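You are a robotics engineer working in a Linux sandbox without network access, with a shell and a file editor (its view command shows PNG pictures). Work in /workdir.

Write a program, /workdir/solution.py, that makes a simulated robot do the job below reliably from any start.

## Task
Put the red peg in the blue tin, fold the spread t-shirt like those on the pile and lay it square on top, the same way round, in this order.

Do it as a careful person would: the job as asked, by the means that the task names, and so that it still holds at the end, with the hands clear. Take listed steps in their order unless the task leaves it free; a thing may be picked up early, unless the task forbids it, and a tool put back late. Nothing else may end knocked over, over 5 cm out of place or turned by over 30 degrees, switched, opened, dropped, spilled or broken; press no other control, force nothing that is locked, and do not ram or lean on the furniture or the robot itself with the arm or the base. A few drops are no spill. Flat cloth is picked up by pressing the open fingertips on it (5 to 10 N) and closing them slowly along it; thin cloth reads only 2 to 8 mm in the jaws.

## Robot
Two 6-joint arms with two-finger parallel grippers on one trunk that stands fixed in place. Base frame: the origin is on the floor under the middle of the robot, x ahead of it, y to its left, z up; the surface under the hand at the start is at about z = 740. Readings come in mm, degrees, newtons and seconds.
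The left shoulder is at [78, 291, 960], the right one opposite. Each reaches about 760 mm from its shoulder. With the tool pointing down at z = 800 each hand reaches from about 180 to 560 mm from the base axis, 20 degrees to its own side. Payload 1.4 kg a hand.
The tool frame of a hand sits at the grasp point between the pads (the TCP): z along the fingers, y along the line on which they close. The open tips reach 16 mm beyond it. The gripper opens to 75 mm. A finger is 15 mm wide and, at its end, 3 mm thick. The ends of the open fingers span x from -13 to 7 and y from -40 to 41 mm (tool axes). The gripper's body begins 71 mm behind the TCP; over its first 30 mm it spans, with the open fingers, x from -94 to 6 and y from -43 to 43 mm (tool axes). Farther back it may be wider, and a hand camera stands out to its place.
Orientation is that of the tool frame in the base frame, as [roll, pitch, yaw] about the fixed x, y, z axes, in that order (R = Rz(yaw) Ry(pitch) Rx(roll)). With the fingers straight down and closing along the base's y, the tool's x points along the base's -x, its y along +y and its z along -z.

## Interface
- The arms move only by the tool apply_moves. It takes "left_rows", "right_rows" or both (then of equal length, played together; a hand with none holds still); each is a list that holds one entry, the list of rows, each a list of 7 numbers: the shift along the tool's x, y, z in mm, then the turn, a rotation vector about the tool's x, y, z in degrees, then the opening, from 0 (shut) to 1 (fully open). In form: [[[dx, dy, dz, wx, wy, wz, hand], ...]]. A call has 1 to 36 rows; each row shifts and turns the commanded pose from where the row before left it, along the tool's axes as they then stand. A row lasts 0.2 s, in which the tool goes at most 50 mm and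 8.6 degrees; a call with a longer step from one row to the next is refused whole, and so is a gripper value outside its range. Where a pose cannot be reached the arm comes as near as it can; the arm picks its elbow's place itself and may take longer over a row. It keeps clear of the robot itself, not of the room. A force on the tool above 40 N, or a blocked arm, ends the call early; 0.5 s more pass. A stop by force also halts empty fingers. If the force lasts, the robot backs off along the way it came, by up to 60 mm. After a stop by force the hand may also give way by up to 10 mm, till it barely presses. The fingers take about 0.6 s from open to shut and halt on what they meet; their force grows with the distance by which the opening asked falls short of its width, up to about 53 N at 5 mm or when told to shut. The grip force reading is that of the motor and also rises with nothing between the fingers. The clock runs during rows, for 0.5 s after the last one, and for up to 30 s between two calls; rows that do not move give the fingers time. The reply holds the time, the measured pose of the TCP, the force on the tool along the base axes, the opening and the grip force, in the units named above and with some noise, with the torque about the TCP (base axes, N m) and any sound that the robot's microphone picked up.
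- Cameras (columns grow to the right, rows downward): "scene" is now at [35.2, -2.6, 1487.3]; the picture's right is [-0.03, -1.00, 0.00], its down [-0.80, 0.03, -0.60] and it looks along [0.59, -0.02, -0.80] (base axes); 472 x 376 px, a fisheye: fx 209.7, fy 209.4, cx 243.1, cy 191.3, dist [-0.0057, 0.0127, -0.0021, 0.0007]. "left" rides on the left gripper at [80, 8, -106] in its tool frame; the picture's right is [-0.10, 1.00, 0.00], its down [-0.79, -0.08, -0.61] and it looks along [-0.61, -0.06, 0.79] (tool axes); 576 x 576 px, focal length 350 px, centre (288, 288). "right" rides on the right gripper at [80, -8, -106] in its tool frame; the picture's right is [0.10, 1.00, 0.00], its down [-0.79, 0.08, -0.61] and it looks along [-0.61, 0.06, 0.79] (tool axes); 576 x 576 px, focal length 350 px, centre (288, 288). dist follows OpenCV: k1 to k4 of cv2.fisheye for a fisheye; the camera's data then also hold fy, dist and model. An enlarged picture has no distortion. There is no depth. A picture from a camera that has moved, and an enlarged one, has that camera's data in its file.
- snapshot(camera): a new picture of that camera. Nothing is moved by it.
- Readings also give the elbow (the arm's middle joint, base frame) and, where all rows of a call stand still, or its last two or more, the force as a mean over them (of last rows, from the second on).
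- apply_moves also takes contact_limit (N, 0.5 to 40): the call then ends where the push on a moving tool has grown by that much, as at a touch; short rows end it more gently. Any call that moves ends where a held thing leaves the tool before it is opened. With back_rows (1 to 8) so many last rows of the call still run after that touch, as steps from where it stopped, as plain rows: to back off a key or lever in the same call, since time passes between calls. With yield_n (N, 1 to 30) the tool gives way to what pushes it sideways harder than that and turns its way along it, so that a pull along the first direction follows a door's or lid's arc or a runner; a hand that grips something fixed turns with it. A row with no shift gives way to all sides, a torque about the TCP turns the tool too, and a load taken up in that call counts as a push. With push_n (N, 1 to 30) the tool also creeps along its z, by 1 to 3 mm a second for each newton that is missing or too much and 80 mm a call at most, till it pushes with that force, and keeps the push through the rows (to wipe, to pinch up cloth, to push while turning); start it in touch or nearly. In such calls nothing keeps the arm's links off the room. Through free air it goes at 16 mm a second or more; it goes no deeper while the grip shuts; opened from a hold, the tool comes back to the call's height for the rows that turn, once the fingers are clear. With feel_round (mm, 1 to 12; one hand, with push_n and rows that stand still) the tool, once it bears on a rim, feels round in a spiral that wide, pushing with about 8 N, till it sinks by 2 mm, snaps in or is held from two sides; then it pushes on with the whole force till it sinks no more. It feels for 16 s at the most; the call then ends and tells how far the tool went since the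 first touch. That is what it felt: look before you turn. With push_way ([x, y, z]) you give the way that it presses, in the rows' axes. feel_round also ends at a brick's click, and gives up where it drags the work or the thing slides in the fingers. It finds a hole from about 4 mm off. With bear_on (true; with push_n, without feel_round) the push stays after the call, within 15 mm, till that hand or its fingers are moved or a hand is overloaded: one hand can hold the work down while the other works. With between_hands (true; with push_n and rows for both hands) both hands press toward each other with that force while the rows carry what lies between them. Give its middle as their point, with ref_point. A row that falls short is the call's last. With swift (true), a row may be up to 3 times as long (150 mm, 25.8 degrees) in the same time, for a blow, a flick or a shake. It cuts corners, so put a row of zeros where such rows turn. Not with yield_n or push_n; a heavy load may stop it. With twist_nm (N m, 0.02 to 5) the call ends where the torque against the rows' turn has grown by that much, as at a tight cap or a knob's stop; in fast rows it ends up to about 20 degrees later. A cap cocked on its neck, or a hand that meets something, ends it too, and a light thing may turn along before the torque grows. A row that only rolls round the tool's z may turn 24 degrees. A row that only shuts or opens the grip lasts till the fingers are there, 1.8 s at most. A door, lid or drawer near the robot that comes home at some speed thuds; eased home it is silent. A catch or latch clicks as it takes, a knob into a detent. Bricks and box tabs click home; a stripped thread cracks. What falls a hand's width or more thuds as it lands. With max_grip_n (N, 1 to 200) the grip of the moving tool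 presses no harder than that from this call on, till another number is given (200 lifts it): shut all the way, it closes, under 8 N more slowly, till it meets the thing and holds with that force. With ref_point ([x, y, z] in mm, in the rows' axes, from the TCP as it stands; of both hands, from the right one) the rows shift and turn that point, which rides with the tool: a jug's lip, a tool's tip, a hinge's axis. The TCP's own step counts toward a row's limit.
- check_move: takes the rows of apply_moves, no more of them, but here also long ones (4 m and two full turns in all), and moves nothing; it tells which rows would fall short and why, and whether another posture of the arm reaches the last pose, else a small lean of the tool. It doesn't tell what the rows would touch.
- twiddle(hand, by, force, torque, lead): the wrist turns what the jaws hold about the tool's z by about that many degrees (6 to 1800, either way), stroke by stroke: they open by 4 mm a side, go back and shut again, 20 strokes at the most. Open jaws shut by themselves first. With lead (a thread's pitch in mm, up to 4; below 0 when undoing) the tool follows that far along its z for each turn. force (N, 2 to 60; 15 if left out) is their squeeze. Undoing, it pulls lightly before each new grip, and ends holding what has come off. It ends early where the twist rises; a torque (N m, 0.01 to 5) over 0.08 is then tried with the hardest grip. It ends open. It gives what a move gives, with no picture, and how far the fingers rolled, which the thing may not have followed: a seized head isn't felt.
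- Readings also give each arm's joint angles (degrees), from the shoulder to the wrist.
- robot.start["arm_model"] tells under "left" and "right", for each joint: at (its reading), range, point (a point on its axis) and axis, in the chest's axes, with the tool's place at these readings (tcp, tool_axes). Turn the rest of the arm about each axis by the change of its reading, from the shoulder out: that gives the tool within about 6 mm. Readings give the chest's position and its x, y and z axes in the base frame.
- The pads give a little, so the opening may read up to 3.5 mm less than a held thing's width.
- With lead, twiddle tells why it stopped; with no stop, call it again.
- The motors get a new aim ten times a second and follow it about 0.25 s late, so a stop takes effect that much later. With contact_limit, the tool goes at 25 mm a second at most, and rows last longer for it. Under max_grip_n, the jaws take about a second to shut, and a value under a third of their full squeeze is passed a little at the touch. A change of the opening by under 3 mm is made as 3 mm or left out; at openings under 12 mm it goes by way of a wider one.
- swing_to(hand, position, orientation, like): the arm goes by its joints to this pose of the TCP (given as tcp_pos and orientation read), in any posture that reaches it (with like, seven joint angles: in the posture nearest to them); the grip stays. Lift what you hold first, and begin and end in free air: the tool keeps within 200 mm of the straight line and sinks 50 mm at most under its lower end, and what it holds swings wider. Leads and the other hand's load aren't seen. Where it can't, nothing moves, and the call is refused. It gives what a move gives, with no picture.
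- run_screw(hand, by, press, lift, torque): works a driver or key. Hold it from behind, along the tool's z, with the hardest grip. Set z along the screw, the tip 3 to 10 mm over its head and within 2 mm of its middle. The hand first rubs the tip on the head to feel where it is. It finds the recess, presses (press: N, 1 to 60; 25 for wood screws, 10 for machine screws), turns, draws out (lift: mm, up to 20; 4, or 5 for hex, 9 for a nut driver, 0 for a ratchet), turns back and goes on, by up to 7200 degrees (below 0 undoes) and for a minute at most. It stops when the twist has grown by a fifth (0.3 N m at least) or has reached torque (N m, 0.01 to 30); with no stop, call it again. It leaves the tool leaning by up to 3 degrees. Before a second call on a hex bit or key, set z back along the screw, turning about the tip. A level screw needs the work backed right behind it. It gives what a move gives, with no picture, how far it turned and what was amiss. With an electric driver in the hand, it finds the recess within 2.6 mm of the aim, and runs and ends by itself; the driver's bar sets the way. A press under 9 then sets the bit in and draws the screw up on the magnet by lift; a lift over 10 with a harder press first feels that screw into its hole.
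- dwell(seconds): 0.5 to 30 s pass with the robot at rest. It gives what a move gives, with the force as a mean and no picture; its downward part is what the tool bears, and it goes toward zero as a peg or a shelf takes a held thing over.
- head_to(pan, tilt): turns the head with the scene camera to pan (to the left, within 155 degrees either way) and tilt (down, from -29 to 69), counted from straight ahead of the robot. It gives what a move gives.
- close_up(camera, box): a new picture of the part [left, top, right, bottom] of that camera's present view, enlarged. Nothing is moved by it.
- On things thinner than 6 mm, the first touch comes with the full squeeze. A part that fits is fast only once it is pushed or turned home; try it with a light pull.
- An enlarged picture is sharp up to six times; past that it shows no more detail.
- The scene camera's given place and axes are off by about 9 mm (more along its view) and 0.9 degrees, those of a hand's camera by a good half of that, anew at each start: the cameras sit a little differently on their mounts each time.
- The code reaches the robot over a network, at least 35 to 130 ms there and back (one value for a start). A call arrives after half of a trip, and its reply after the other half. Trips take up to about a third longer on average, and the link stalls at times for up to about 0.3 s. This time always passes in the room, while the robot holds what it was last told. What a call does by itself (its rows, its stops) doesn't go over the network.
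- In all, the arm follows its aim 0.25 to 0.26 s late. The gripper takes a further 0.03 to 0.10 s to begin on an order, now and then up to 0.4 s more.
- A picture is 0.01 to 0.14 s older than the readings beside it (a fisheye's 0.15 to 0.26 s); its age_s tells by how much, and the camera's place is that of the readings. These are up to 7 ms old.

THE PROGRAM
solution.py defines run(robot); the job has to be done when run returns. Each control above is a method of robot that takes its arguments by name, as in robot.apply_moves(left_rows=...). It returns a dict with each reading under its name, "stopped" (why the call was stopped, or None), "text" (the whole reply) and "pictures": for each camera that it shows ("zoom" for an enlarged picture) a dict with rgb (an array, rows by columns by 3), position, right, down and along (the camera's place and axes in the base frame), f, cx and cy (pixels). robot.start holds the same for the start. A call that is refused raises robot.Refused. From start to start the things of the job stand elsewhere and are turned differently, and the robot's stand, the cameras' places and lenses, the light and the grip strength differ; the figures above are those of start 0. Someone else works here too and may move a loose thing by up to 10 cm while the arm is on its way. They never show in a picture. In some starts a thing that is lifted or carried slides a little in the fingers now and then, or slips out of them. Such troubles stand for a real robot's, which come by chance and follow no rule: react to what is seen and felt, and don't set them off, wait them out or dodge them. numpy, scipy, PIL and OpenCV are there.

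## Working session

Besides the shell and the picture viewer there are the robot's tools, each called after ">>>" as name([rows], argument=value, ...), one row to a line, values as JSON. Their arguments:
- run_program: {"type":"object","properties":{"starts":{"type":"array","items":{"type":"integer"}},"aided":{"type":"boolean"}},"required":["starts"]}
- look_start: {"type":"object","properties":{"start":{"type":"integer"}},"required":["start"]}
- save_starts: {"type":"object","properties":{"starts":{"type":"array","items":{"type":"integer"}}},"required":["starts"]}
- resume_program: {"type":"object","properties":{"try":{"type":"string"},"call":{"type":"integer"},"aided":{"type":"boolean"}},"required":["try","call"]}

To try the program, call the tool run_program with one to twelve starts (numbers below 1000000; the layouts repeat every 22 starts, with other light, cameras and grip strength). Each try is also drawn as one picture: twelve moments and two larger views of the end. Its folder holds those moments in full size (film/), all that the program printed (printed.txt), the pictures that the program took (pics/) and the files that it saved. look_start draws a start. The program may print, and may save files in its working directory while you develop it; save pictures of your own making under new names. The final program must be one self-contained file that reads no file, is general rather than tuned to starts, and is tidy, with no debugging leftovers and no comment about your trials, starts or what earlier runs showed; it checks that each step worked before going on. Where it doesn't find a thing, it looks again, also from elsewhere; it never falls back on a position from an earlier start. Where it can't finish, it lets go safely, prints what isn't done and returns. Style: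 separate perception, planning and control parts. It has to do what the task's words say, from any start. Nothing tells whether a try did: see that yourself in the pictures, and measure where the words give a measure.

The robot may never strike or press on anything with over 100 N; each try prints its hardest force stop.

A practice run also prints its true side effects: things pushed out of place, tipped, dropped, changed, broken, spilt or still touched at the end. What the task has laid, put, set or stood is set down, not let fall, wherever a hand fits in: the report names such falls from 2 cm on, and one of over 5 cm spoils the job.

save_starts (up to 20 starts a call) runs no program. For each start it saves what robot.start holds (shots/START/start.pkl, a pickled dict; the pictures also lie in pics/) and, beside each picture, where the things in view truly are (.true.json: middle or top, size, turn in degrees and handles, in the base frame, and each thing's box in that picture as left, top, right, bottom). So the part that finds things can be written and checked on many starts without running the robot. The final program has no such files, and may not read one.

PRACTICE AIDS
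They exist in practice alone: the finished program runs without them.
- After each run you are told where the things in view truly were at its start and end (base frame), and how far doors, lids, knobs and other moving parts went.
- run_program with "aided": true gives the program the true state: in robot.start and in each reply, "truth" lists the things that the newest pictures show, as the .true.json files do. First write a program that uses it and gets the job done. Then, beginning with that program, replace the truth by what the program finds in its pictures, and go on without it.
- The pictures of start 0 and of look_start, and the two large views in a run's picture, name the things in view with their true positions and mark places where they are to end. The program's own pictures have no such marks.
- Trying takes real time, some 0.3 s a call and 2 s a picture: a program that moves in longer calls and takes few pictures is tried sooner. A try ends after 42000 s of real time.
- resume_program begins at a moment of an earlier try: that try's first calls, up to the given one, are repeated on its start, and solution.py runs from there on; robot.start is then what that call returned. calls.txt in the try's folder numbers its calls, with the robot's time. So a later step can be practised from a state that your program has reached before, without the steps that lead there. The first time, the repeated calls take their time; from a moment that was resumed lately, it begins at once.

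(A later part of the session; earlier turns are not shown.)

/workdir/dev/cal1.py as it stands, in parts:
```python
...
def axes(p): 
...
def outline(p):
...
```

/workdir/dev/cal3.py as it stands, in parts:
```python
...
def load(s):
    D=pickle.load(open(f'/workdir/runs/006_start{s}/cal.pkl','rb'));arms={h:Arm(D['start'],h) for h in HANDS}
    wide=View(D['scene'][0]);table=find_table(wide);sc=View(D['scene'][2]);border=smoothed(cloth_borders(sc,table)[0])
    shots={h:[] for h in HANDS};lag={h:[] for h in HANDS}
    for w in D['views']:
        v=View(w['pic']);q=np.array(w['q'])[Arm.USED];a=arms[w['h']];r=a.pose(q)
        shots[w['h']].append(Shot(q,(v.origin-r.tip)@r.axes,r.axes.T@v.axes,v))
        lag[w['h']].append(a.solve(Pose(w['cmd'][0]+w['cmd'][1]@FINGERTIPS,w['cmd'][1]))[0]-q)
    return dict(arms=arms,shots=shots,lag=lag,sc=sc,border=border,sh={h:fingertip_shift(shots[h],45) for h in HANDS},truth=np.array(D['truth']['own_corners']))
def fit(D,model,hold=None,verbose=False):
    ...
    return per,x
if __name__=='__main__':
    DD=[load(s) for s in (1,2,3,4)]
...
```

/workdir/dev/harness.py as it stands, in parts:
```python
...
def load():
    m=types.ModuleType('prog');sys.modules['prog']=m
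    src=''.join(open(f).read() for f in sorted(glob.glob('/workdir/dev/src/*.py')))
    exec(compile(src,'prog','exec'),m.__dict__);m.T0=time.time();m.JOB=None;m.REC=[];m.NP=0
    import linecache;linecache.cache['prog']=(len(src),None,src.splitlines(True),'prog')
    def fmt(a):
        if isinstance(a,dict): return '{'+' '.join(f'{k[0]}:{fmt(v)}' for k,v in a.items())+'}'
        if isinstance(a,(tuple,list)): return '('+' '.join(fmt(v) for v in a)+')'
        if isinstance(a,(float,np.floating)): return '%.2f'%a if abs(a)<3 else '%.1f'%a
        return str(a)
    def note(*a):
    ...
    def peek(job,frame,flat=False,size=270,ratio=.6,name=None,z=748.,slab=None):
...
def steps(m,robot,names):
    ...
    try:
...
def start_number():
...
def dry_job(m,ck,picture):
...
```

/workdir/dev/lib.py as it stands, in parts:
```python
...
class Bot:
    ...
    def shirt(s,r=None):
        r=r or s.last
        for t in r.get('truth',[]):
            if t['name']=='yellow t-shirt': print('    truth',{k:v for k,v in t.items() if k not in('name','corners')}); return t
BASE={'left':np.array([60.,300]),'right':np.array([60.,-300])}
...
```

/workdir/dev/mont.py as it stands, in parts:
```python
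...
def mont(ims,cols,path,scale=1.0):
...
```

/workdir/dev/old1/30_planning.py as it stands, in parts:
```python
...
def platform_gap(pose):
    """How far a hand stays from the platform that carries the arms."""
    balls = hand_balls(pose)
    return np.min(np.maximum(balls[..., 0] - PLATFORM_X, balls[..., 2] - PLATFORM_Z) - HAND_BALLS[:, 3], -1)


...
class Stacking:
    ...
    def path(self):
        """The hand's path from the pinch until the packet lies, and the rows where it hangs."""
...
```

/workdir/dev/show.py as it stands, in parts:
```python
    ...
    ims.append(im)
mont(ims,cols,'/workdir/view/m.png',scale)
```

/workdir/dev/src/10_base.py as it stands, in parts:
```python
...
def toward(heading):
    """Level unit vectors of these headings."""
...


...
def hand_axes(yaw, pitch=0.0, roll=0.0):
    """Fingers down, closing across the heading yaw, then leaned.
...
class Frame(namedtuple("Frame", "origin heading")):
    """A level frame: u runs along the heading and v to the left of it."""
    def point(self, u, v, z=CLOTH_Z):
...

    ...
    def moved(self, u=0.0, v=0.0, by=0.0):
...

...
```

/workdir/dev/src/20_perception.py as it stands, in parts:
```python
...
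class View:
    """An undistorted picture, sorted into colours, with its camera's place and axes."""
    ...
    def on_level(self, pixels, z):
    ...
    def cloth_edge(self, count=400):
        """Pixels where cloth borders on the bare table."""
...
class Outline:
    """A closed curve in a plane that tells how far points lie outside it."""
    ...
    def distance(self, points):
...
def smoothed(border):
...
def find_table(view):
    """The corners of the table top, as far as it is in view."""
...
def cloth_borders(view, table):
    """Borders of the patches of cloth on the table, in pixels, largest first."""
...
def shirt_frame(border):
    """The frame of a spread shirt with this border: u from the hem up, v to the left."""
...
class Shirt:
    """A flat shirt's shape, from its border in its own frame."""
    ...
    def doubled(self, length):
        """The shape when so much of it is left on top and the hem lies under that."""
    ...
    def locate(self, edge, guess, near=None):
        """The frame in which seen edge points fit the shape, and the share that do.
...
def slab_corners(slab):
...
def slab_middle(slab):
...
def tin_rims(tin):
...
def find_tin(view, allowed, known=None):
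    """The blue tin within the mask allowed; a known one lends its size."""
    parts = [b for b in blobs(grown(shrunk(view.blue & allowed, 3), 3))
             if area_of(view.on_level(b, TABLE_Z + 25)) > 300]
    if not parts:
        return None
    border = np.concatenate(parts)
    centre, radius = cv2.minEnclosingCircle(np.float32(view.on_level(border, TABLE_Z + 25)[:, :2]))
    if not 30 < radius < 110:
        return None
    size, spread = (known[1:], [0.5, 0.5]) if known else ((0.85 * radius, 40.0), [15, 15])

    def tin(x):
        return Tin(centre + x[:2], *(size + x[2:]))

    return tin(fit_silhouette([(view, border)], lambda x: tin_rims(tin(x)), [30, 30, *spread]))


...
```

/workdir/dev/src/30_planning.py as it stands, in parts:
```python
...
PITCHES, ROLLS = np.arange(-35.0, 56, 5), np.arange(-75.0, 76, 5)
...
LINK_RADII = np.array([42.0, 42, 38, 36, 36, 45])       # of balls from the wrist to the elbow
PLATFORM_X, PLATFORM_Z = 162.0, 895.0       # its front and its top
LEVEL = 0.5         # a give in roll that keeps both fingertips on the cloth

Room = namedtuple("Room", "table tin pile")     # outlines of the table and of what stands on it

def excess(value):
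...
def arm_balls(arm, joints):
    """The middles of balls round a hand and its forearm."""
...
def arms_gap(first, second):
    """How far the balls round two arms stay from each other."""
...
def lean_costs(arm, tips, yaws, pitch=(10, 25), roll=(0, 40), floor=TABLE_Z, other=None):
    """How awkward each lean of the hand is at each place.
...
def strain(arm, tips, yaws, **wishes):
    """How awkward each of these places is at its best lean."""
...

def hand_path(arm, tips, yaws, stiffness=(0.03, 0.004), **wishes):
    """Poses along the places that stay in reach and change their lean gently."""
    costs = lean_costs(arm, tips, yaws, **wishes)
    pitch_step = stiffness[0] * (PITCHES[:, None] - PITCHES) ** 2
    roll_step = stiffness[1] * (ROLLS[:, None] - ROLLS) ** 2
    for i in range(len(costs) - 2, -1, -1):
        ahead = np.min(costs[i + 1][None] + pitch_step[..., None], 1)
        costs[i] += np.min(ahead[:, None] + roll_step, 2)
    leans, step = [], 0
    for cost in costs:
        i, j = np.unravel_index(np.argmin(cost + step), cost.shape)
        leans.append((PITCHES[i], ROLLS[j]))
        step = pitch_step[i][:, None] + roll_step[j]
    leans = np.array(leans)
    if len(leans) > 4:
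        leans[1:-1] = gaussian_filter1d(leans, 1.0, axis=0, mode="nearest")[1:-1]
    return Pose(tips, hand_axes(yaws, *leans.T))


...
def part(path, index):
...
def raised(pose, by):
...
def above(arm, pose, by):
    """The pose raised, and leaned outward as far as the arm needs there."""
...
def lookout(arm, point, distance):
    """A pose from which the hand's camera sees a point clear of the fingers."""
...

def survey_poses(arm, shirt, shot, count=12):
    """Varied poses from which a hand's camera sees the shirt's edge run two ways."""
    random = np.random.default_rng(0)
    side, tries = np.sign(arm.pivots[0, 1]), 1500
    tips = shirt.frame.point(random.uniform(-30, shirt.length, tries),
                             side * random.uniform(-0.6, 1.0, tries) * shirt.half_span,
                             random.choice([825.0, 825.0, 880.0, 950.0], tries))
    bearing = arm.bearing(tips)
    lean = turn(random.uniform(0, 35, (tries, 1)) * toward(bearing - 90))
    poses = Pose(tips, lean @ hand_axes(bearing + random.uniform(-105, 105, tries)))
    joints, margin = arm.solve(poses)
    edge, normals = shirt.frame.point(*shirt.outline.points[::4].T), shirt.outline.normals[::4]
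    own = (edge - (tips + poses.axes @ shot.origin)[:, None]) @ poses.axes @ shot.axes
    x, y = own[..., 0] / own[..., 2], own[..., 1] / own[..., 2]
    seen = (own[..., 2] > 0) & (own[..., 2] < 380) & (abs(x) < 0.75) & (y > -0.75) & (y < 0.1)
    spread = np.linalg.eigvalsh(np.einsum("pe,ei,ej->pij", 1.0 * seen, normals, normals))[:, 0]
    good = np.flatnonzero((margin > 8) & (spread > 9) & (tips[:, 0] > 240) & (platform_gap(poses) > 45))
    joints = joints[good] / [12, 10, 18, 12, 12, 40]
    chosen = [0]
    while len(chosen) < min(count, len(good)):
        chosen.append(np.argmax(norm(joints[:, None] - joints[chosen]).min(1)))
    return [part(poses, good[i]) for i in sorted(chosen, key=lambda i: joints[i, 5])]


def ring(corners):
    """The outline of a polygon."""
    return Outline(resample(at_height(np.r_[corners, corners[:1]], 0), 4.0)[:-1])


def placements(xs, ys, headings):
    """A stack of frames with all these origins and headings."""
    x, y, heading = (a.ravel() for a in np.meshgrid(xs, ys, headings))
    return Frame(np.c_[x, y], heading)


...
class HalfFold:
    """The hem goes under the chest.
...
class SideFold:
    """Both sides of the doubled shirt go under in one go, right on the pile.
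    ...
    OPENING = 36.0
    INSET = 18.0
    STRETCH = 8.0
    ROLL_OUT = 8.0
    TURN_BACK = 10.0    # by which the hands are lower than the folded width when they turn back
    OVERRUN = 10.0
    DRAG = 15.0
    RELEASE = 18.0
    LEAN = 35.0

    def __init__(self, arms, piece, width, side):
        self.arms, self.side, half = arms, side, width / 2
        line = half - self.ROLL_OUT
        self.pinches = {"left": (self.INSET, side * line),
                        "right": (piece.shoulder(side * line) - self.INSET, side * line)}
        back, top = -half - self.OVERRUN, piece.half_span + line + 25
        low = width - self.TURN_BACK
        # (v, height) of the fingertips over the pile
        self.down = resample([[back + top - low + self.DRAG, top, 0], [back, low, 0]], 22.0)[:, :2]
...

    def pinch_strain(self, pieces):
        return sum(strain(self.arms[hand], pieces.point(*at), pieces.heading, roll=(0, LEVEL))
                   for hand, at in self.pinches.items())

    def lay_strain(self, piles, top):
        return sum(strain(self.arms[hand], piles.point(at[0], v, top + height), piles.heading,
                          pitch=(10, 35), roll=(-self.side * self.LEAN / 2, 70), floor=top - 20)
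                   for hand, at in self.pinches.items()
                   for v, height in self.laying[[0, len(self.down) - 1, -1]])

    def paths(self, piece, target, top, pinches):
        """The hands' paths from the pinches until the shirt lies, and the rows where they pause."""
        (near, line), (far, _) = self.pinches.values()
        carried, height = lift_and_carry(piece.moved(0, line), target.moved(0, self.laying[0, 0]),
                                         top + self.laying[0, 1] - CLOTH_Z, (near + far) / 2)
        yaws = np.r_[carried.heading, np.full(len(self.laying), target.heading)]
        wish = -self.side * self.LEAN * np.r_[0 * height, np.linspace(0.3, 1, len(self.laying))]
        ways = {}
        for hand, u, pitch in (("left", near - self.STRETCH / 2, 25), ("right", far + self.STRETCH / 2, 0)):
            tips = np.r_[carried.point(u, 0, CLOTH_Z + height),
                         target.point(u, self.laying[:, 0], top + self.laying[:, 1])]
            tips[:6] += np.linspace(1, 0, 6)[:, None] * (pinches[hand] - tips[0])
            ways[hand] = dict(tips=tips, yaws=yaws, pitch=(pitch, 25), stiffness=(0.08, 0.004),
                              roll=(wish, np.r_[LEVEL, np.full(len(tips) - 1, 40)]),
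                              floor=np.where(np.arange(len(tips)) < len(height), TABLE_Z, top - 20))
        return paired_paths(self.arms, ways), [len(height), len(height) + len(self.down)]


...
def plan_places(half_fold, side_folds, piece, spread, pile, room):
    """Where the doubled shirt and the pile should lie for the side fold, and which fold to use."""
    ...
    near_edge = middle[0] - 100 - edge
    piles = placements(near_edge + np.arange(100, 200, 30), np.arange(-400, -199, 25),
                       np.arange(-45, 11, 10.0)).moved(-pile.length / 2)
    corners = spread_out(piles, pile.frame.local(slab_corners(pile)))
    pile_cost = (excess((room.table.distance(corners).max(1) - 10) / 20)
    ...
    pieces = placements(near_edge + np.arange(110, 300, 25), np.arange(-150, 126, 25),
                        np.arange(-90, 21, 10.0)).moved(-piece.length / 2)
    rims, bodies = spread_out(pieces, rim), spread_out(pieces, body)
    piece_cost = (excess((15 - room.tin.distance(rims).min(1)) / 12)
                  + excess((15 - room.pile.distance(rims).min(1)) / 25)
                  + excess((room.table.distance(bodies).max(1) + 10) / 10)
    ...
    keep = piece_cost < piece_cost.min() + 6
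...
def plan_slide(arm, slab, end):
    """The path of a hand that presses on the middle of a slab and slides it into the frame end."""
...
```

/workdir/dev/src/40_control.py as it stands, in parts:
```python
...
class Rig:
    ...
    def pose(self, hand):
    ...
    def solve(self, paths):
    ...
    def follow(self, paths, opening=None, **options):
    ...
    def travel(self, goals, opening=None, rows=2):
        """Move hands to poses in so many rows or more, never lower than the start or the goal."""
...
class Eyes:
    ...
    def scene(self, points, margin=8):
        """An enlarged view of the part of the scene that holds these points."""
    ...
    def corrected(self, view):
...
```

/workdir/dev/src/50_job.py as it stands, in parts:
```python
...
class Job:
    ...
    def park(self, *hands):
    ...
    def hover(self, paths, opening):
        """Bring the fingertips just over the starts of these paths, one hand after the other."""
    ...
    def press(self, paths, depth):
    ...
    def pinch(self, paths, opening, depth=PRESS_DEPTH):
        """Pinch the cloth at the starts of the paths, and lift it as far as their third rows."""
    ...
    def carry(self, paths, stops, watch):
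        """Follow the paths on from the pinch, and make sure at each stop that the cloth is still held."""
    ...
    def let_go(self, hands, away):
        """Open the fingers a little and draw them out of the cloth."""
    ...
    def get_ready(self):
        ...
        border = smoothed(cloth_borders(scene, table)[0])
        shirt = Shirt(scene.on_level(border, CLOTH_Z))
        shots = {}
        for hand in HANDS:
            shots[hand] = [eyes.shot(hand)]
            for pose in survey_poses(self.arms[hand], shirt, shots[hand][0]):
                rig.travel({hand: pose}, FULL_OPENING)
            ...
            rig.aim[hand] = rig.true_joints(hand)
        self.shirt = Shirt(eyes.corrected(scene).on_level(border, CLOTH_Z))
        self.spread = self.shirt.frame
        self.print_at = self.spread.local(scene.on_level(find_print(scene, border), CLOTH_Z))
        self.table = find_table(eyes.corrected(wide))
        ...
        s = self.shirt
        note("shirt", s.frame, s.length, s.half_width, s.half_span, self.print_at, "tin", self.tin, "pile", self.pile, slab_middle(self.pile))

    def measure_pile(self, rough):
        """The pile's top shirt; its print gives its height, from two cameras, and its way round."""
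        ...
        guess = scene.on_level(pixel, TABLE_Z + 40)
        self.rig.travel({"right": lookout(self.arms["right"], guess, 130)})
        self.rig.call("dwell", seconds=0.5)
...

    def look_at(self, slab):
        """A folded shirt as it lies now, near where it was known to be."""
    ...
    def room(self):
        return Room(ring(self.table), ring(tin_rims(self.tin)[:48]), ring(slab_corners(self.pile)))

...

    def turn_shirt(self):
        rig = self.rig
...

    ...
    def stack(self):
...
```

```bash
cd /workdir/dev/src; python3 - <<'E'
p=open('30_planning.py').read()
a=p.index('def ring(');b=p.index('def placements')
p=p[:a]+p[b:]
p=p.replace('def survey_poses(arm, shirt, shot','def survey_poses(arm, shirt, spread, shot').replace('tips = shirt.frame.point(','tips = spread.point(').replace('''    edge, normals = shirt.frame.point(*shirt.outline.points[::4].T), shirt.outline.normals[::4]''','''    edge, normals = spread.point(*shirt.outline.points[::2].T), shirt.outline.normals[::2]''')
p=p.replace("    spread = np.linalg.eigvalsh(","    variety = np.linalg.eigvalsh(").replace("(spread > 9)","(variety > 9)")
open('30_planning.py','w').write(p)
j=open('50_job.py').read()
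j=j.replace('''        shirt = Shirt(scene.on_level(border, CLOTH_Z))
        shots = {}''','''        self.trace_shirt(scene, border)
        shots = {}''').replace("survey_poses(self.arms[hand], shirt, shots","survey_poses(self.arms[hand], self.shirt, self.spread, shots")
j=j.replace('''        self.shirt = Shirt(eyes.corrected(scene).on_level(border, CLOTH_Z))
        self.spread = self.shirt.frame
''','''        self.trace_shirt(eyes.corrected(scene), border)
''').replace('note("shirt", s.frame,','note("shirt", self.spread,')
j=j.replace('''    def measure_pile(''','''    def trace_shirt(self, view, border):
        points = view.on_level(border, CLOTH_Z)
        self.spread = shirt_frame(points)
        self.shirt = Shirt(self.spread.local(points))

    def measure_pile(''').replace('guess, 130)})','guess, 260)})')
j=j.replace("Room(ring(self.table), ring(tin_rims(self.tin)[:48]), ring(slab_corners(self.pile)))","Room(Outline(self.table), Outline(tin_rims(self.tin)[:48]), Outline(slab_corners(self.pile)))")
j=j[:j.index('    def turn_shirt')]+'''    def find_pinches(self, shape, guess, places, z):
        """The frame of a flat shape near where it should be, and where these places of it lie."""
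        view = self.eyes.scene(guess.point(*shape.outline.points.T), 12)
        edge = view.on_level(view.cloth_edge(800), z)
        frame, share = shape.locate(edge, guess)
        local = {hand: shape.locate(edge, frame, at) for hand, at in places.items()}
        note("located", guess, frame, share, local, places)
        return frame, {hand: local[hand][0].point(*at) for hand, at in places.items()}

    def fold_half(self):
        self.piece = self.shirt.doubled(self.pile.length + EXTRA_LENGTH)
        fold = HalfFold(self.arms, self.shirt, self.piece.length)
        self.spread, pinches = self.find_pinches(self.shirt, self.spread, fold.pinches, CLOTH_Z)
        folds = [SideFold(self.arms, self.piece, self.pile.width + EXTRA_WIDTH, side) for side in SIDES]
        self.side_fold, self.doubled, self.work_place = plan_places(
            fold, folds, self.piece, self.spread, self.pile, self.room())
        paths, stops = fold.paths(self.spread, self.doubled, pinches)
        self.hover(paths, fold.OPENING)
        self.pinch(paths, fold.OPENING)
        self.carry(paths, stops, self.doubled.moved(100))
        self.let_go(HANDS, -10 * toward(self.doubled.heading))
        self.park()
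        peek(self, self.doubled.moved(110), True, 170, 1.8, "piece")

    def slide_pile(self, end, depth):
        paths = {"right": plan_slide(self.arms["right"], self.pile, end)}
        self.hover(paths, FULL_OPENING)
        self.press(paths, depth)
        self.rig.follow({"right": raised(part(paths["right"], np.s_[1:]), -depth)})
        note("slid", self.rig.pose("right").tip - paths["right"].tip[-1], self.rig.reading["right_contact_force"])
        self.rig.travel({"right": above(self.arms["right"], part(paths["right"], -1), 70)}, rows=3)
        self.park("right")
        self.pile = self.pile._replace(frame=end)

    def fetch_pile(self):
        self.home = self.pile.frame
        self.slide_pile(self.work_place, SLIDE_DEPTH)
        self.pile = self.look_at(self.pile)
        note("pile", self.pile, self.work_place)
        peek(self, self.pile.frame.moved(self.pile.length / 2), True, 160, 0.9, "pile", self.pile.top, self.pile)

    def fold_sides(self):
        fold = self.side_fold
        self.doubled, pinches = self.find_pinches(self.piece, self.doubled, fold.pinches, CLOTH_Z + 3)
        target = self.pile.frame.moved((self.pile.length - self.piece.length) / 2)
        paths, stops = fold.paths(self.doubled, target, self.pile.top, pinches)
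        self.hover(paths, fold.OPENING)
        self.pinch(paths, fold.OPENING)
        self.carry(paths, stops, target.moved(110))
        self.let_go(HANDS, 0 * UP)
        self.park()
        self.look_at(self.pile._replace(top=self.pile.top + 15))
        peek(self, self.pile.frame.moved(self.pile.length / 2), True, 160, 0.9, "packet", self.pile.top + 15, self.pile)

    def return_pile(self):
        self.pile = self.pile._replace(top=self.pile.top + 15)
        self.slide_pile(self.home, SLIDE_DEPTH + 4)
        self.look_at(self.pile)
        peek(self, self.pile.frame.moved(self.pile.length / 2), True, 160, 0.9, "final", self.pile.top, self.pile)


EXTRA_WIDTH, EXTRA_LENGTH, SLIDE_DEPTH, SIDES = 6.0, 8.0, 9.0, (1, -1)
'''
open('50_job.py','w').write(j)
E
cd /workdir; grep -h "truly, at the start" -r runs/0*/printed.txt 2>/dev/null | head -1; grep -h " shirt (" runs/01[12]*/log.txt runs/009*/log.txt | sed 's/.*shirt//' | cut -c1-200
cat > dev/dry.py <<'E'
"""planner dry run over the layouts, with true places"""
import sys;sys.path.insert(0,'/workdir/dev')
from harness import *
import json
os.chdir('/tmp');m=load();globals().update({k:v for k,v in m.__dict__.items() if not k.startswith('__')});m.note=lambda *a:None
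D=pickle.load(open('/workdir/runs/006_start3/cal.pkl','rb'));sc=View(D['scene'][2]);P=sc.on_level(smoothed(cloth_borders(sc,find_table(View(D['scene'][0])))[0]),CLOTH_Z);S0=Shirt(shirt_frame(P).local(P)*1.008)
KNOWN={2:(449,-505,-19),0:(415,-490,-8),3:(335,-500,5),7:(400,-520,-20),12:(410,-560,15),16:(450,-575,17),17:(490,-610,17),18:(460,-440,-25)}
def layout(s):
    T={}
    for c in ('scene','left','right'):
        for t in json.load(open(f'/workdir/shots/{s}/pics/000_{c}.true.json'))['things']: T[t['name']]=t
    st=pickle.load(open(f'/workdir/shots/{s}/start.pkl','rb'));arms={h:Arm(st,h) for h in HANDS}
    oc=np.array(T['yellow t-shirt']['own_corners']);F=Frame((oc[0]+oc[1])[:2]/2,6.);c=T['yellow t-shirt']['centre']
    p=T.get('folded yellow t-shirt') or dict(centre=KNOWN[s],yaw=KNOWN[s][2]-90)
    pile=Slab(Frame(np.array(p['centre'][:2]),p['yaw']+90).moved(-110),220,179,779,0);tin=Tin(np.array(T['blue tin']['centre'][:2]),50,45)
    table=np.array([[c[0]-263,c[1]-616],[c[0]+487,c[1]-616],[c[0]+487,c[1]+570],[c[0]-263,c[1]+570.]])
    peg=Block(Frame(np.array(T['red peg']['centre'][:2]),T['red peg']['yaw']),72,18,16)
    return arms,S0,F,pile,tin,peg,Room(Outline(table),Outline(tin_rims(tin)[:48]),Outline(slab_corners(pile)))
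def leans(arm,path,step=5):
    z=path.axes[...,2];y=path.axes[...,1];return 'm%.0f tilt %s roll %s'%(arm.solve(path)[1].min(),np.int32(np.degrees(np.arccos(-z[...,2]))[::step].round()),np.int32(np.degrees(np.arcsin(y[...,2]))[::step].round()))
def gap(arms,P): return arms_gap(*[arm_balls(arms[h],arms[h].solve(P[h])[0]) for h in HANDS]).min()
def draw(room,things,text):
    im=np.full((330,560,3),255,np.uint8);f=lambda p:np.int32(np.c_[(400-p[:,1])*.5,(830-p[:,0])*.5])
    for o in room: cv2.polylines(im,[f(o.points)],True,(0,0,0))
    for p,c in things: cv2.polylines(im,[f(p)],True,c,2)
    cv2.putText(im,text,(5,20),0,.6,(0,0,0),2);return im
if __name__=='__main__':
  V=sys.argv[1]=='v';ims=[]
  for s in map(int,sys.argv[1+V:]):
    arms,S,F,pile,tin,peg,room=layout(s);t=time.time();info=[];m.note=lambda *a:info.append(a)
    piece=S.doubled(228);hf=HalfFold(arms,S,228);sf,D,W=plan_places(hf,[SideFold(arms,piece,185,k) for k in (1,-1)],piece,F,pile,room);t1=time.time()-t
    P,_=hf.paths(F,D,{h:F.point(*a) for h,a in hf.pinches.items()});R=plan_slide(arms['right'],pile,W)
    Q,_=sf.paths(D,W,pile.top,{h:D.point(*a) for h,a in sf.pinches.items()})
    mm=lambda P:[int(arms[h].solve(P[h])[1].min()) for h in HANDS];i=info[0]
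    print(s,'side',i[1],'piece',i[2].origin.round(),i[2].heading,'pile',i[3].origin.round(),i[3].heading,'cost',i[4],'margins',mm(P),int(arms['right'].solve(R)[1].min()),mm(Q),'gaps %.0f %.0f'%(gap(arms,P),gap(arms,Q)),'time %.1f %.1f'%(t1,time.time()-t))
    if V:
        for h in HANDS: print('    half',h,leans(arms[h],P[h],3));print('    side',h,leans(arms[h],Q[h],3))
    ims.append(draw(room,[(D.point(*piece.outline.points.T),(200,160,0)),(slab_corners(pile._replace(frame=W)),(255,0,0)),(D.point(*np.array(list(sf.pinches.values())).T),(0,0,255))],str(s)))
  from mont import mont
  mont(ims,4,'/workdir/view/m.png',0.7)
E
python3 dev/dry.py $(seq 0 19)
```

```text
 ([ 262.4 -173.9] 3.8) 445.3 166.4 257.9 [284.7   1.4] tin ([432.2 219. ] 48.7 33.8) pile (([ 276.7 -518.1] -7.1) 219.2 182.0 778.9 5.8) [ 385.4 -531.7  778.9]
 ([ 272.6 -165.7] 5.0) 443.8 166.2 257.2 [283.5   1.6] tin ([590.3 226.8] 49.5 38.6) pile (([ 345.7 -469.2] -19.0) 218.6 177.1 778.1 9.2) [ 449.1 -504.8  778.1]
 ([ 216.9 -161.4] 6.5) 453.9 168.0 260.8 [289.    1.7] tin ([469.3 282.7] 50.6 37.8) pile (([ 221.4 -511.9] -0.67) 220.4 185.0 776.8 29.0) [ 331.6 -513.2  776.8]
 ([ 259.6 -115.7] 4.2) 443.9 167.0 258.1 [284.5   1.5] tin ([368.2 279.7] 50.4 33.2) pile (([ 265.4 -413.2] -9.9) 218.7 179.0 780.4 5.5) [ 373.2 -432.   780.4]
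 ([257.4 -73. ] 3.5) 450.3 169.6 261.5 [287.7   2.1] tin ([348.6 266. ] 51.5 30.3) pile (([ 272.  -435.8] 9.6) 220.9 186.2 777.2 4.7) [ 381.  -417.4  777.2]
 ([ 260.7 -173.5] 3.8) 447.3 166.3 257.7 tin ([428.9 219. ] 49.8 34.6) pile (([ 384.5 -535. ] -6.0) 198.2 155.7 41.1)
 ([ 256.2 -213.6] 6.0) 444.1 166.0 257.1 tin ([545.2 174.8] 49.3 35.0) pile (([ 457.2 -564.6] 15.3) 195.8 149.8 41.4)
 ([ 274.  -165.1] 4.8) 446.6 166.0 257.9 tin ([597.5 228.9] 50.0 36.5) pile (([ 448.9 -505. ] -17.5) 194.9 158.7 41.1)
 ([ 215.5 -162.7] 6.2) 450.0 167.4 260.1 tin ([467.9 278.2] 50.3 38.2) pile (([ 325.9 -515.9] -0.84) 201.9 156.2 41.3)
 ([256.4 -72.1] 3.2) 449.3 168.2 260.2 tin ([348.8 264.7] 51.2 30.7) pile (([ 376.1 -419.6] 7.9) 202.4 152.5 41.5)
 ([ 315.9 -261.2] 6.5) 445.7 166.1 257.6 tin ([509.9 130.2] 47.3 36.4) pile (([ 462.4 -579. ] -21.1) 193.5 160.3 40.8)Traceback (most recent call last):
  File "/workdir/dev/dry.py", line 5, in <module>
    os.chdir('/tmp');m=load();globals().update({k:v for k,v in m.__dict__.items() if not k.startswith('__')});m.note=lambda *a:None
                       ~~~~^^
  File "/workdir/dev/harness.py", line 7, in load
    exec(compile(src,'prog','exec'),m.__dict__);m.T0=time.time();m.JOB=None;m.REC=[];m.NP=0
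         ~~~~~~~^^^^^^^^^^^^^^^^^^^
  File "prog", line 631
    return np.min(np.maximum(balls[..., 0] - LINK_RADII = np.array([42.0, 42, 38, 36, 36, 45])       # of balls from the wrist to the elbow
                             ^^^^^^^^^^^^^^^^^^^^^^^^^^^^
SyntaxError: expression cannot contain assignment, perhaps you meant "=="?
```

```bash
cd /workdir; python3 - <<'E'
p=open('dev/src/30_planning.py').read()
p=p.replace('''balls[..., 0] - LINK_RADII = np.array([42.0, 42, 38, 36, 36, 45])       # of balls from the wrist to the elbow
PLATFORM_X,''','balls[..., 0] - PLATFORM_X,')
open('dev/src/30_planning.py','w').write(p)
E
sed -i 's/KNOWN={2:(449,-505,-19),0:(415,-490,-8),3:(335,-500,5)/KNOWN={2:(449,-505,-19),0:(395,-510,-5),3:(331,-513,0)/' dev/dry.py; python3 dev/dry.py $(seq 0 19)
```

```text
0 side 1 piece [448. -50.] 20.0 pile [ 368. -350.] -15.0 cost [2.9 3.7] margins [10, 6] 52 [6, 6] gaps 157 18 time 6.6 7.2
1 side 1 piece [423.   0.] 20.0 pile [ 368. -325.] -5.0 cost [3.1 4.7] margins [9, 12] 22 [5, 7] gaps 167 -2 time 6.2 6.8
2 side 1 piece [423.   0.] 20.0 pile [ 368. -325.] -15.0 cost [2.4 3.6] margins [12, 11] 45 [6, 7] gaps 157 -2 time 6.4 7.0
3 side 1 piece [423.   0.] 20.0 pile [ 348. -300.] -15.0 cost [2.4 3.9] margins [8, 11] 47 [10, 9] gaps 157 -3 time 6.8 7.4
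4 side 1 piece [448. -25.] 20.0 pile [ 388. -325.] -5.0 cost [4.4 4.5] margins [8, 11] 13 [3, 6] gaps 185 24 time 5.9 6.5
5 side 1 piece [448. -50.] 20.0 pile [ 368. -350.] -15.0 cost [3.  3.9] margins [9, 6] 21 [6, 6] gaps 167 18 time 6.1 6.7
6 side 1 piece [448. -25.] 20.0 pile [ 368. -325.] -15.0 cost [2.4 3.4] margins [12, 6] 52 [6, 7] gaps 157 24 time 7.2 7.8
7 side 1 piece [423. -50.] 10.0 pile [ 318. -350.] -25.0 cost [2.2 3.8] margins [13, 11] 40 [5, 7] gaps 157 11 time 7.2 7.8
8 side 1 piece [473. -25.] 20.0 pile [ 388. -325.] -5.0 cost [3.5 4.5] margins [8, 7] 22 [3, 6] gaps 185 25 time 6.6 7.3
9 side 1 piece [473. -25.] 20.0 pile [ 368. -325.] -5.0 cost [2.8 3.7] margins [13, 1] 52 [4, 6] gaps 157 24 time 7.5 8.1
10 side 1 piece [473. -25.] 20.0 pile [ 388. -325.] -5.0 cost [3.6 4.5] margins [12, 7] 36 [3, 6] gaps 178 25 time 6.9 7.5
11 side -1 piece [498. 100.] -50.0 pile [ 418. -200.] -35.0 cost [5.4 4.2] margins [6, 13] 17 [8, 6] gaps 119 36 time 6.0 6.6
12 side 1 piece [423. -25.] 20.0 pile [ 368. -325.] -5.0 cost [3.4 4.5] margins [9, 12] 45 [6, 7] gaps 167 -3 time 6.5 7.1
13 side 1 piece [423.   0.] 20.0 pile [ 368. -325.] -15.0 cost [2.5 3.7] margins [12, 11] 41 [6, 7] gaps 157 -3 time 7.5 8.2
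14 side 1 piece [473. -25.] 20.0 pile [ 388. -325.] -5.0 cost [3.5 4.5] margins [8, 7] 32 [3, 6] gaps 185 24 time 6.2 6.7
15 side 1 piece [448. -25.] 20.0 pile [ 388. -325.] -5.0 cost [4.7 4.7] margins [8, 11] 9 [3, 7] gaps 185 24 time 6.0 6.5
16 side 1 piece [423.   0.] 20.0 pile [ 368. -325.] -5.0 cost [3.1 4.9] margins [9, 11] 29 [5, 7] gaps 167 -2 time 6.9 7.5
17 side -1 piece [498. 100.] -40.0 pile [ 418. -200.] -5.0 cost [5.5 5.3] margins [7, 10] 20 [2, 5] gaps 144 32 time 6.5 7.2
18 side -1 piece [498. 100.] -50.0 pile [ 418. -200.] -35.0 cost [3.8 3.4] margins [9, 11] 47 [8, 6] gaps 109 36 time 8.1 8.8
19 side 1 piece [448. -25.] 20.0 pile [ 388. -325.] -5.0 cost [4.6 5.1] margins [8, 11] 28 [3, 6] gaps 185 24 time 6.5 7.2
```

View /workdir/view/m.png

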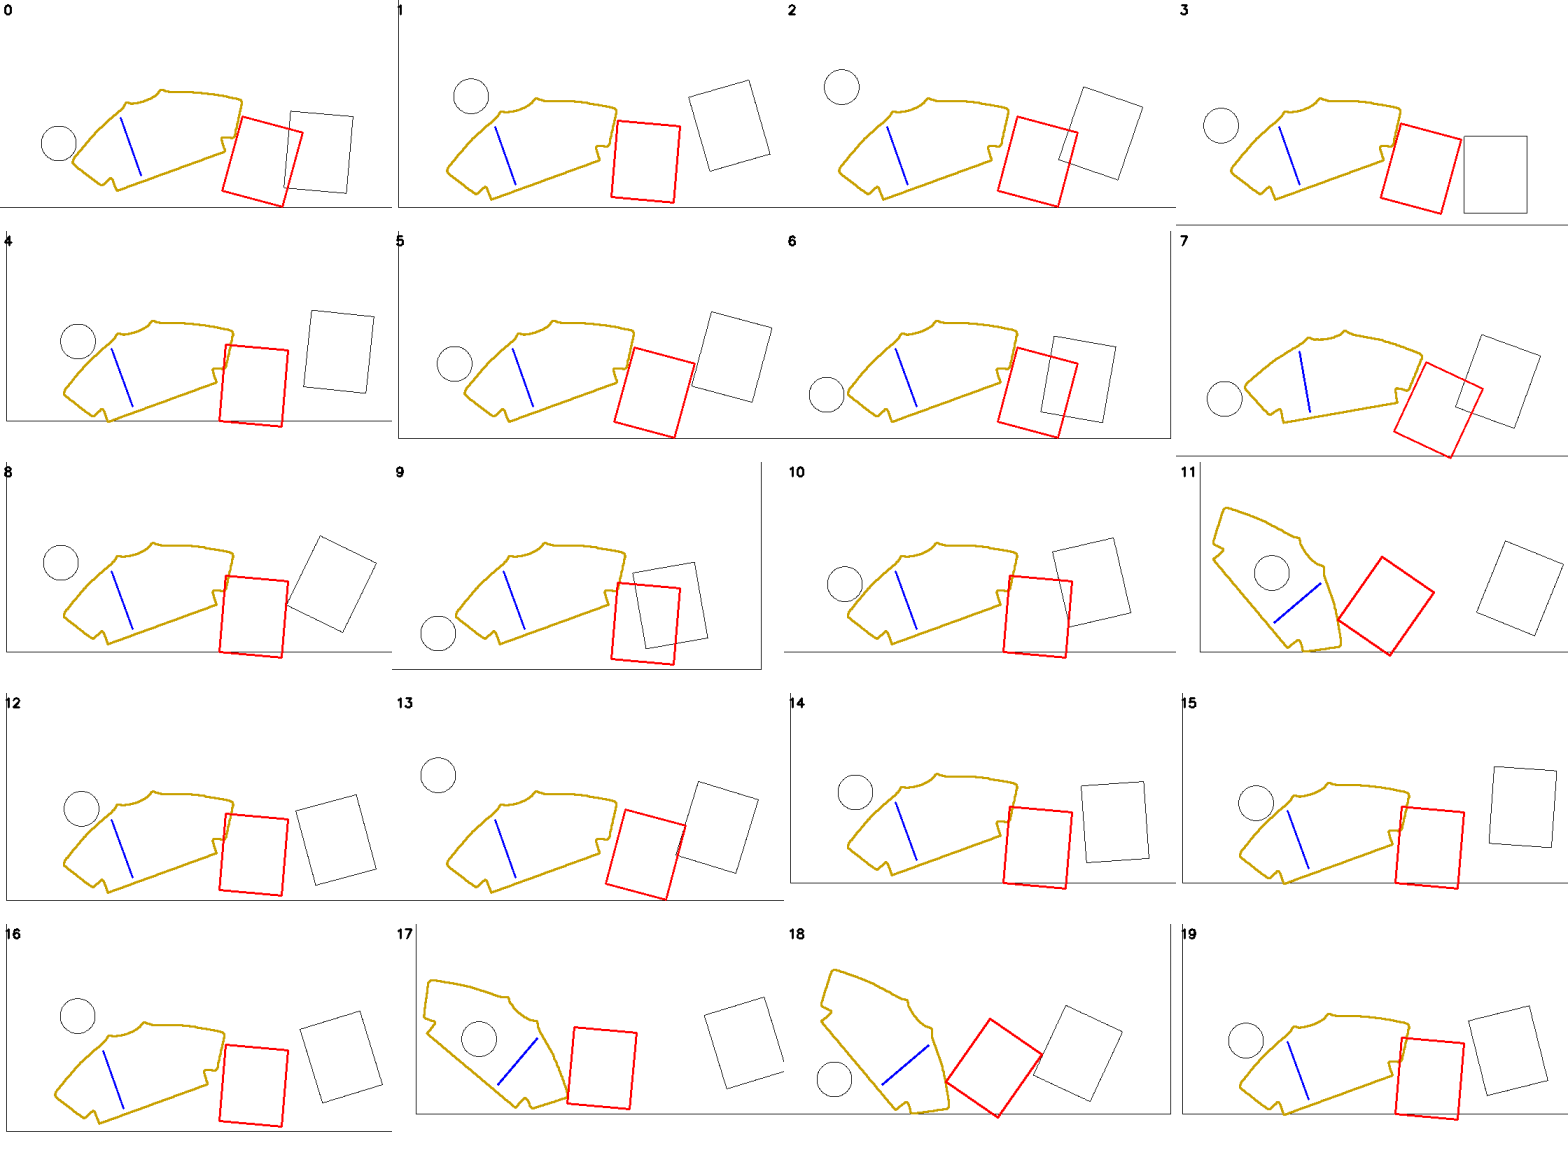

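```bash
cd /workdir; python3 - <<'E'
p=open('dev/src/30_planning.py').read()
p=p.replace('''def hand_path(''','''def paired_strain(arms, ways):
    """The same for both hands at once, the right arm keeping clear of the left."""
    left = ways["left"]
    costs = lean_costs(arms["left"], **left).reshape(len(left["tips"]), -1)
    i, j = np.divmod(costs.argmin(1), len(ROLLS))
    joints = arms["left"].solve(Pose(left["tips"], hand_axes(left["yaws"], PITCHES[i], ROLLS[j])))[0]
    return costs.min(1) + strain(arms["right"], other=arm_balls(arms["left"], joints), **ways["right"])


def hand_path(''')
a=p.index('    def pinch_strain(self, pieces)');b=p.index('    def paths(self, piece, target')
p=p[:a]+'''    def pinch_strain(self, pieces):
        return paired_strain(self.arms, {
            hand: dict(tips=pieces.point(*at), yaws=pieces.heading, pitch=(self.PITCH[hand], 30), roll=(0, LEVEL))
            for hand, at in self.pinches.items()})

    def lay_strain(self, piles, top):
        return sum(paired_strain(self.arms, {
            hand: dict(tips=piles.point(at[0], v, top + height), yaws=piles.heading, floor=top - 20,
                       pitch=(self.PITCH[hand], 35), roll=(-self.side * self.LEAN / 2, 70))
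            for hand, at in self.pinches.items()}) for v, height in self.laying[[0, len(self.down) - 1, -1]])

'''+p[b:]
p=p.replace("    LEAN = 35.0\n","    LEAN = 35.0\n    PITCH = {\"left\": 25.0, \"right\": 5.0}\n")
p=p.replace('''for hand, u, pitch in (("left", near - self.STRETCH / 2, 25), ("right", far + self.STRETCH / 2, 0)):''','''for hand, u in (("left", near - self.STRETCH / 2), ("right", far + self.STRETCH / 2)):''').replace("pitch=(pitch, 25), stiffness=(0.08, 0.004),\n                              roll=(wish, np.r_[LEVEL","pitch=(self.PITCH[hand], 25), stiffness=(0.08, 0.004),\n                              roll=(wish, np.r_[LEVEL")
p=p.replace('''    piece_cost = (excess((15 - room.tin.distance(rims).min(1)) / 12)
''','''    tin = np.stack([dot(room.tin.centre - pieces.origin, toward(pieces.heading + a)[:, :2]) for a in (0, 90)], 1)
    piece_cost = (excess((room.tin.radius + 20 - piece.outline.distance(tin)) / 15)
''').replace("np.arange(-90, 21, 10.0)","np.arange(-90, 31, 10.0)").replace('''"table tin pile")     # outlines of the table and of what stands on it''','''"table tin pile")     # the table and the pile as outlines''')
open('dev/src/30_planning.py','w').write(p)
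j=open('dev/src/50_job.py').read()
j=j.replace("Outline(tin_rims(self.tin)[:48])","self.tin")
open('dev/src/50_job.py','w').write(j)
d=open('dev/dry.py').read()
d=d.replace("Room(Outline(table),Outline(tin_rims(tin)[:48]),","Room(Outline(table),tin,").replace("for o in room: cv2.polylines(im,[f(o.points)],True,(0,0,0))","for o in (room.table.points,room.pile.points,tin_rims(room.tin)): cv2.polylines(im,[f(o)],True,(0,0,0))").replace("'/workdir/view/m.png',0.7","'/workdir/view/m.png',0.55")
open('dev/dry.py','w').write(d)
E
python3 dev/dry.py 0 1 2 3 4 9 10 11 12 15 17 18
```

```text
0 side 1 piece [448. -25.] -90.0 pile [ 368. -275.] -25.0 cost [3.8 4.1] margins [12, 10] 51 [5, 7] gaps 38 37 time 11.3 11.9
1 side 1 piece [448. -25.] -90.0 pile [ 368. -275.] -15.0 cost [4.7 6.4] margins [8, 8] 23 [3, 7] gaps 35 34 time 11.2 11.8
2 side 1 piece [448. -25.] -90.0 pile [ 368. -275.] -25.0 cost [3.6 4.3] margins [12, 10] 45 [6, 7] gaps 38 36 time 13.6 14.3
3 side 1 piece [448. -25.] -90.0 pile [ 378. -275.] -15.0 cost [3.9 4.9] margins [8, 8] 52 [0, 7] gaps 38 36 time 13.5 14.1
4 side 1 piece [473. -25.] -90.0 pile [ 418. -275.] -15.0 cost [4.5 5.7] margins [9, 11] 13 [6, 9] gaps 38 36 time 9.5 10.0
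9 side -1 piece [448. 100.] -40.0 pile [ 428. -200.] -15.0 cost [3.8 3.7] margins [11, 10] 53 [3, 5] gaps 138 36 time 12.9 13.5
10 side 1 piece [473. -25.] -90.0 pile [ 418. -250.] -5.0 cost [4.3 5. ] margins [9, 8] 36 [2, 7] gaps 39 35 time 11.5 12.2
11 side 1 piece [473. -50.] -90.0 pile [ 418. -275.] -15.0 cost [4.7 6.2] margins [7, 11] 17 [3, 9] gaps 34 36 time 7.4 8.0
12 side 1 piece [448. -25.] -90.0 pile [ 368. -275.] -15.0 cost [4.6 6.2] margins [8, 8] 44 [3, 7] gaps 35 34 time 9.7 10.3
15 side 1 piece [473. -25.] -90.0 pile [ 418. -250.] -5.0 cost [4.6 5.9] margins [10, 11] 8 [2, 7] gaps 39 35 time 8.8 9.4
17 side 1 piece [473. -50.] -90.0 pile [ 418. -275.] -5.0 cost [5.2 7. ] margins [7, 13] 8 [5, 8] gaps 34 36 time 8.1 8.7
18 side -1 piece [498. 100.] -60.0 pile [ 448. -200.] -45.0 cost [3.8 3.1] margins [8, 10] 47 [7, 8] gaps 79 36 time 13.5 14.1
```

View /workdir/view/m.png

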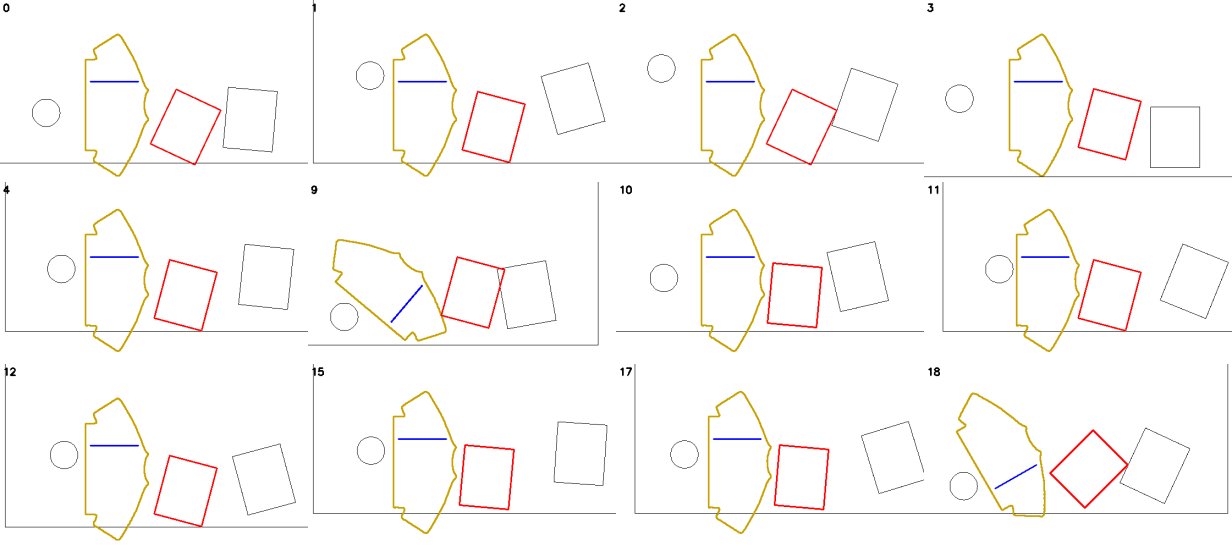

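```bash
cd /workdir; sed -i 's/= 6.0, 8.0, 9.0, (1, -1)/= 6.0, 8.0, 9.0, (1,)/' dev/src/50_job.py; cat > dev/t2.py <<'E'
import sys;sys.path.insert(0,'/workdir/dev')
from harness import *
m=load();j=dry_job(m,'/workdir/runs/012_start156/ck_pegtotin*','/workdir/runs/009_start132/pics/099_zoom')
j.shirt=m.Shirt(j.shirt.outline.points)
print(m.lookout(j.arms['right'],m.slab_middle(j.pile),260),m.lookout(j.arms['right'],np.array([480,-620,780.]),260))
m.Job.look_at=lambda s,slab:slab
m.Job.find_pinches=lambda s,shape,g,pl,z:(g,{h:g.point(*a) for h,a in pl.items()})
m.note=lambda *a:None
j.park();j.fold_half();j.fetch_pile();j.fold_sides();j.return_pile();print(j.rig.robot.n,j.rig.robot.rows)
E
python3 dev/t2.py; cat > solution.py <<'E'
import sys; sys.path.insert(0,'/workdir/dev')
from harness import *
V={177:dict(TURN_BACK=0),180:dict(LEAN=15),185:dict(DRAG=45),193:dict(OPENING=46,INSET=22)}
def run(robot):
    m=load()
    for k,v in V.get(start_number(),{}).items(): setattr(m.SideFold,k,v)
    steps(m,robot,['get_ready','peg_to_tin','fold_half','fetch_pile','fold_sides','return_pile'])
E
```

```text
Pose(tip=array([ 431.7, -495.7,  900.3]), axes=array([[-0.9,  0.5,  0.1],
       [ 0.5,  0.9, -0. ],
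       [-0.1,  0. , -1. ]])) Pose(tip=array([ 447.8, -595.4,  896.9]), axes=array([[-0.8,  0.6,  0.2],
       [ 0.6,  0.8, -0.2],
       [-0.3,  0. , -1. ]]))
32 381
```

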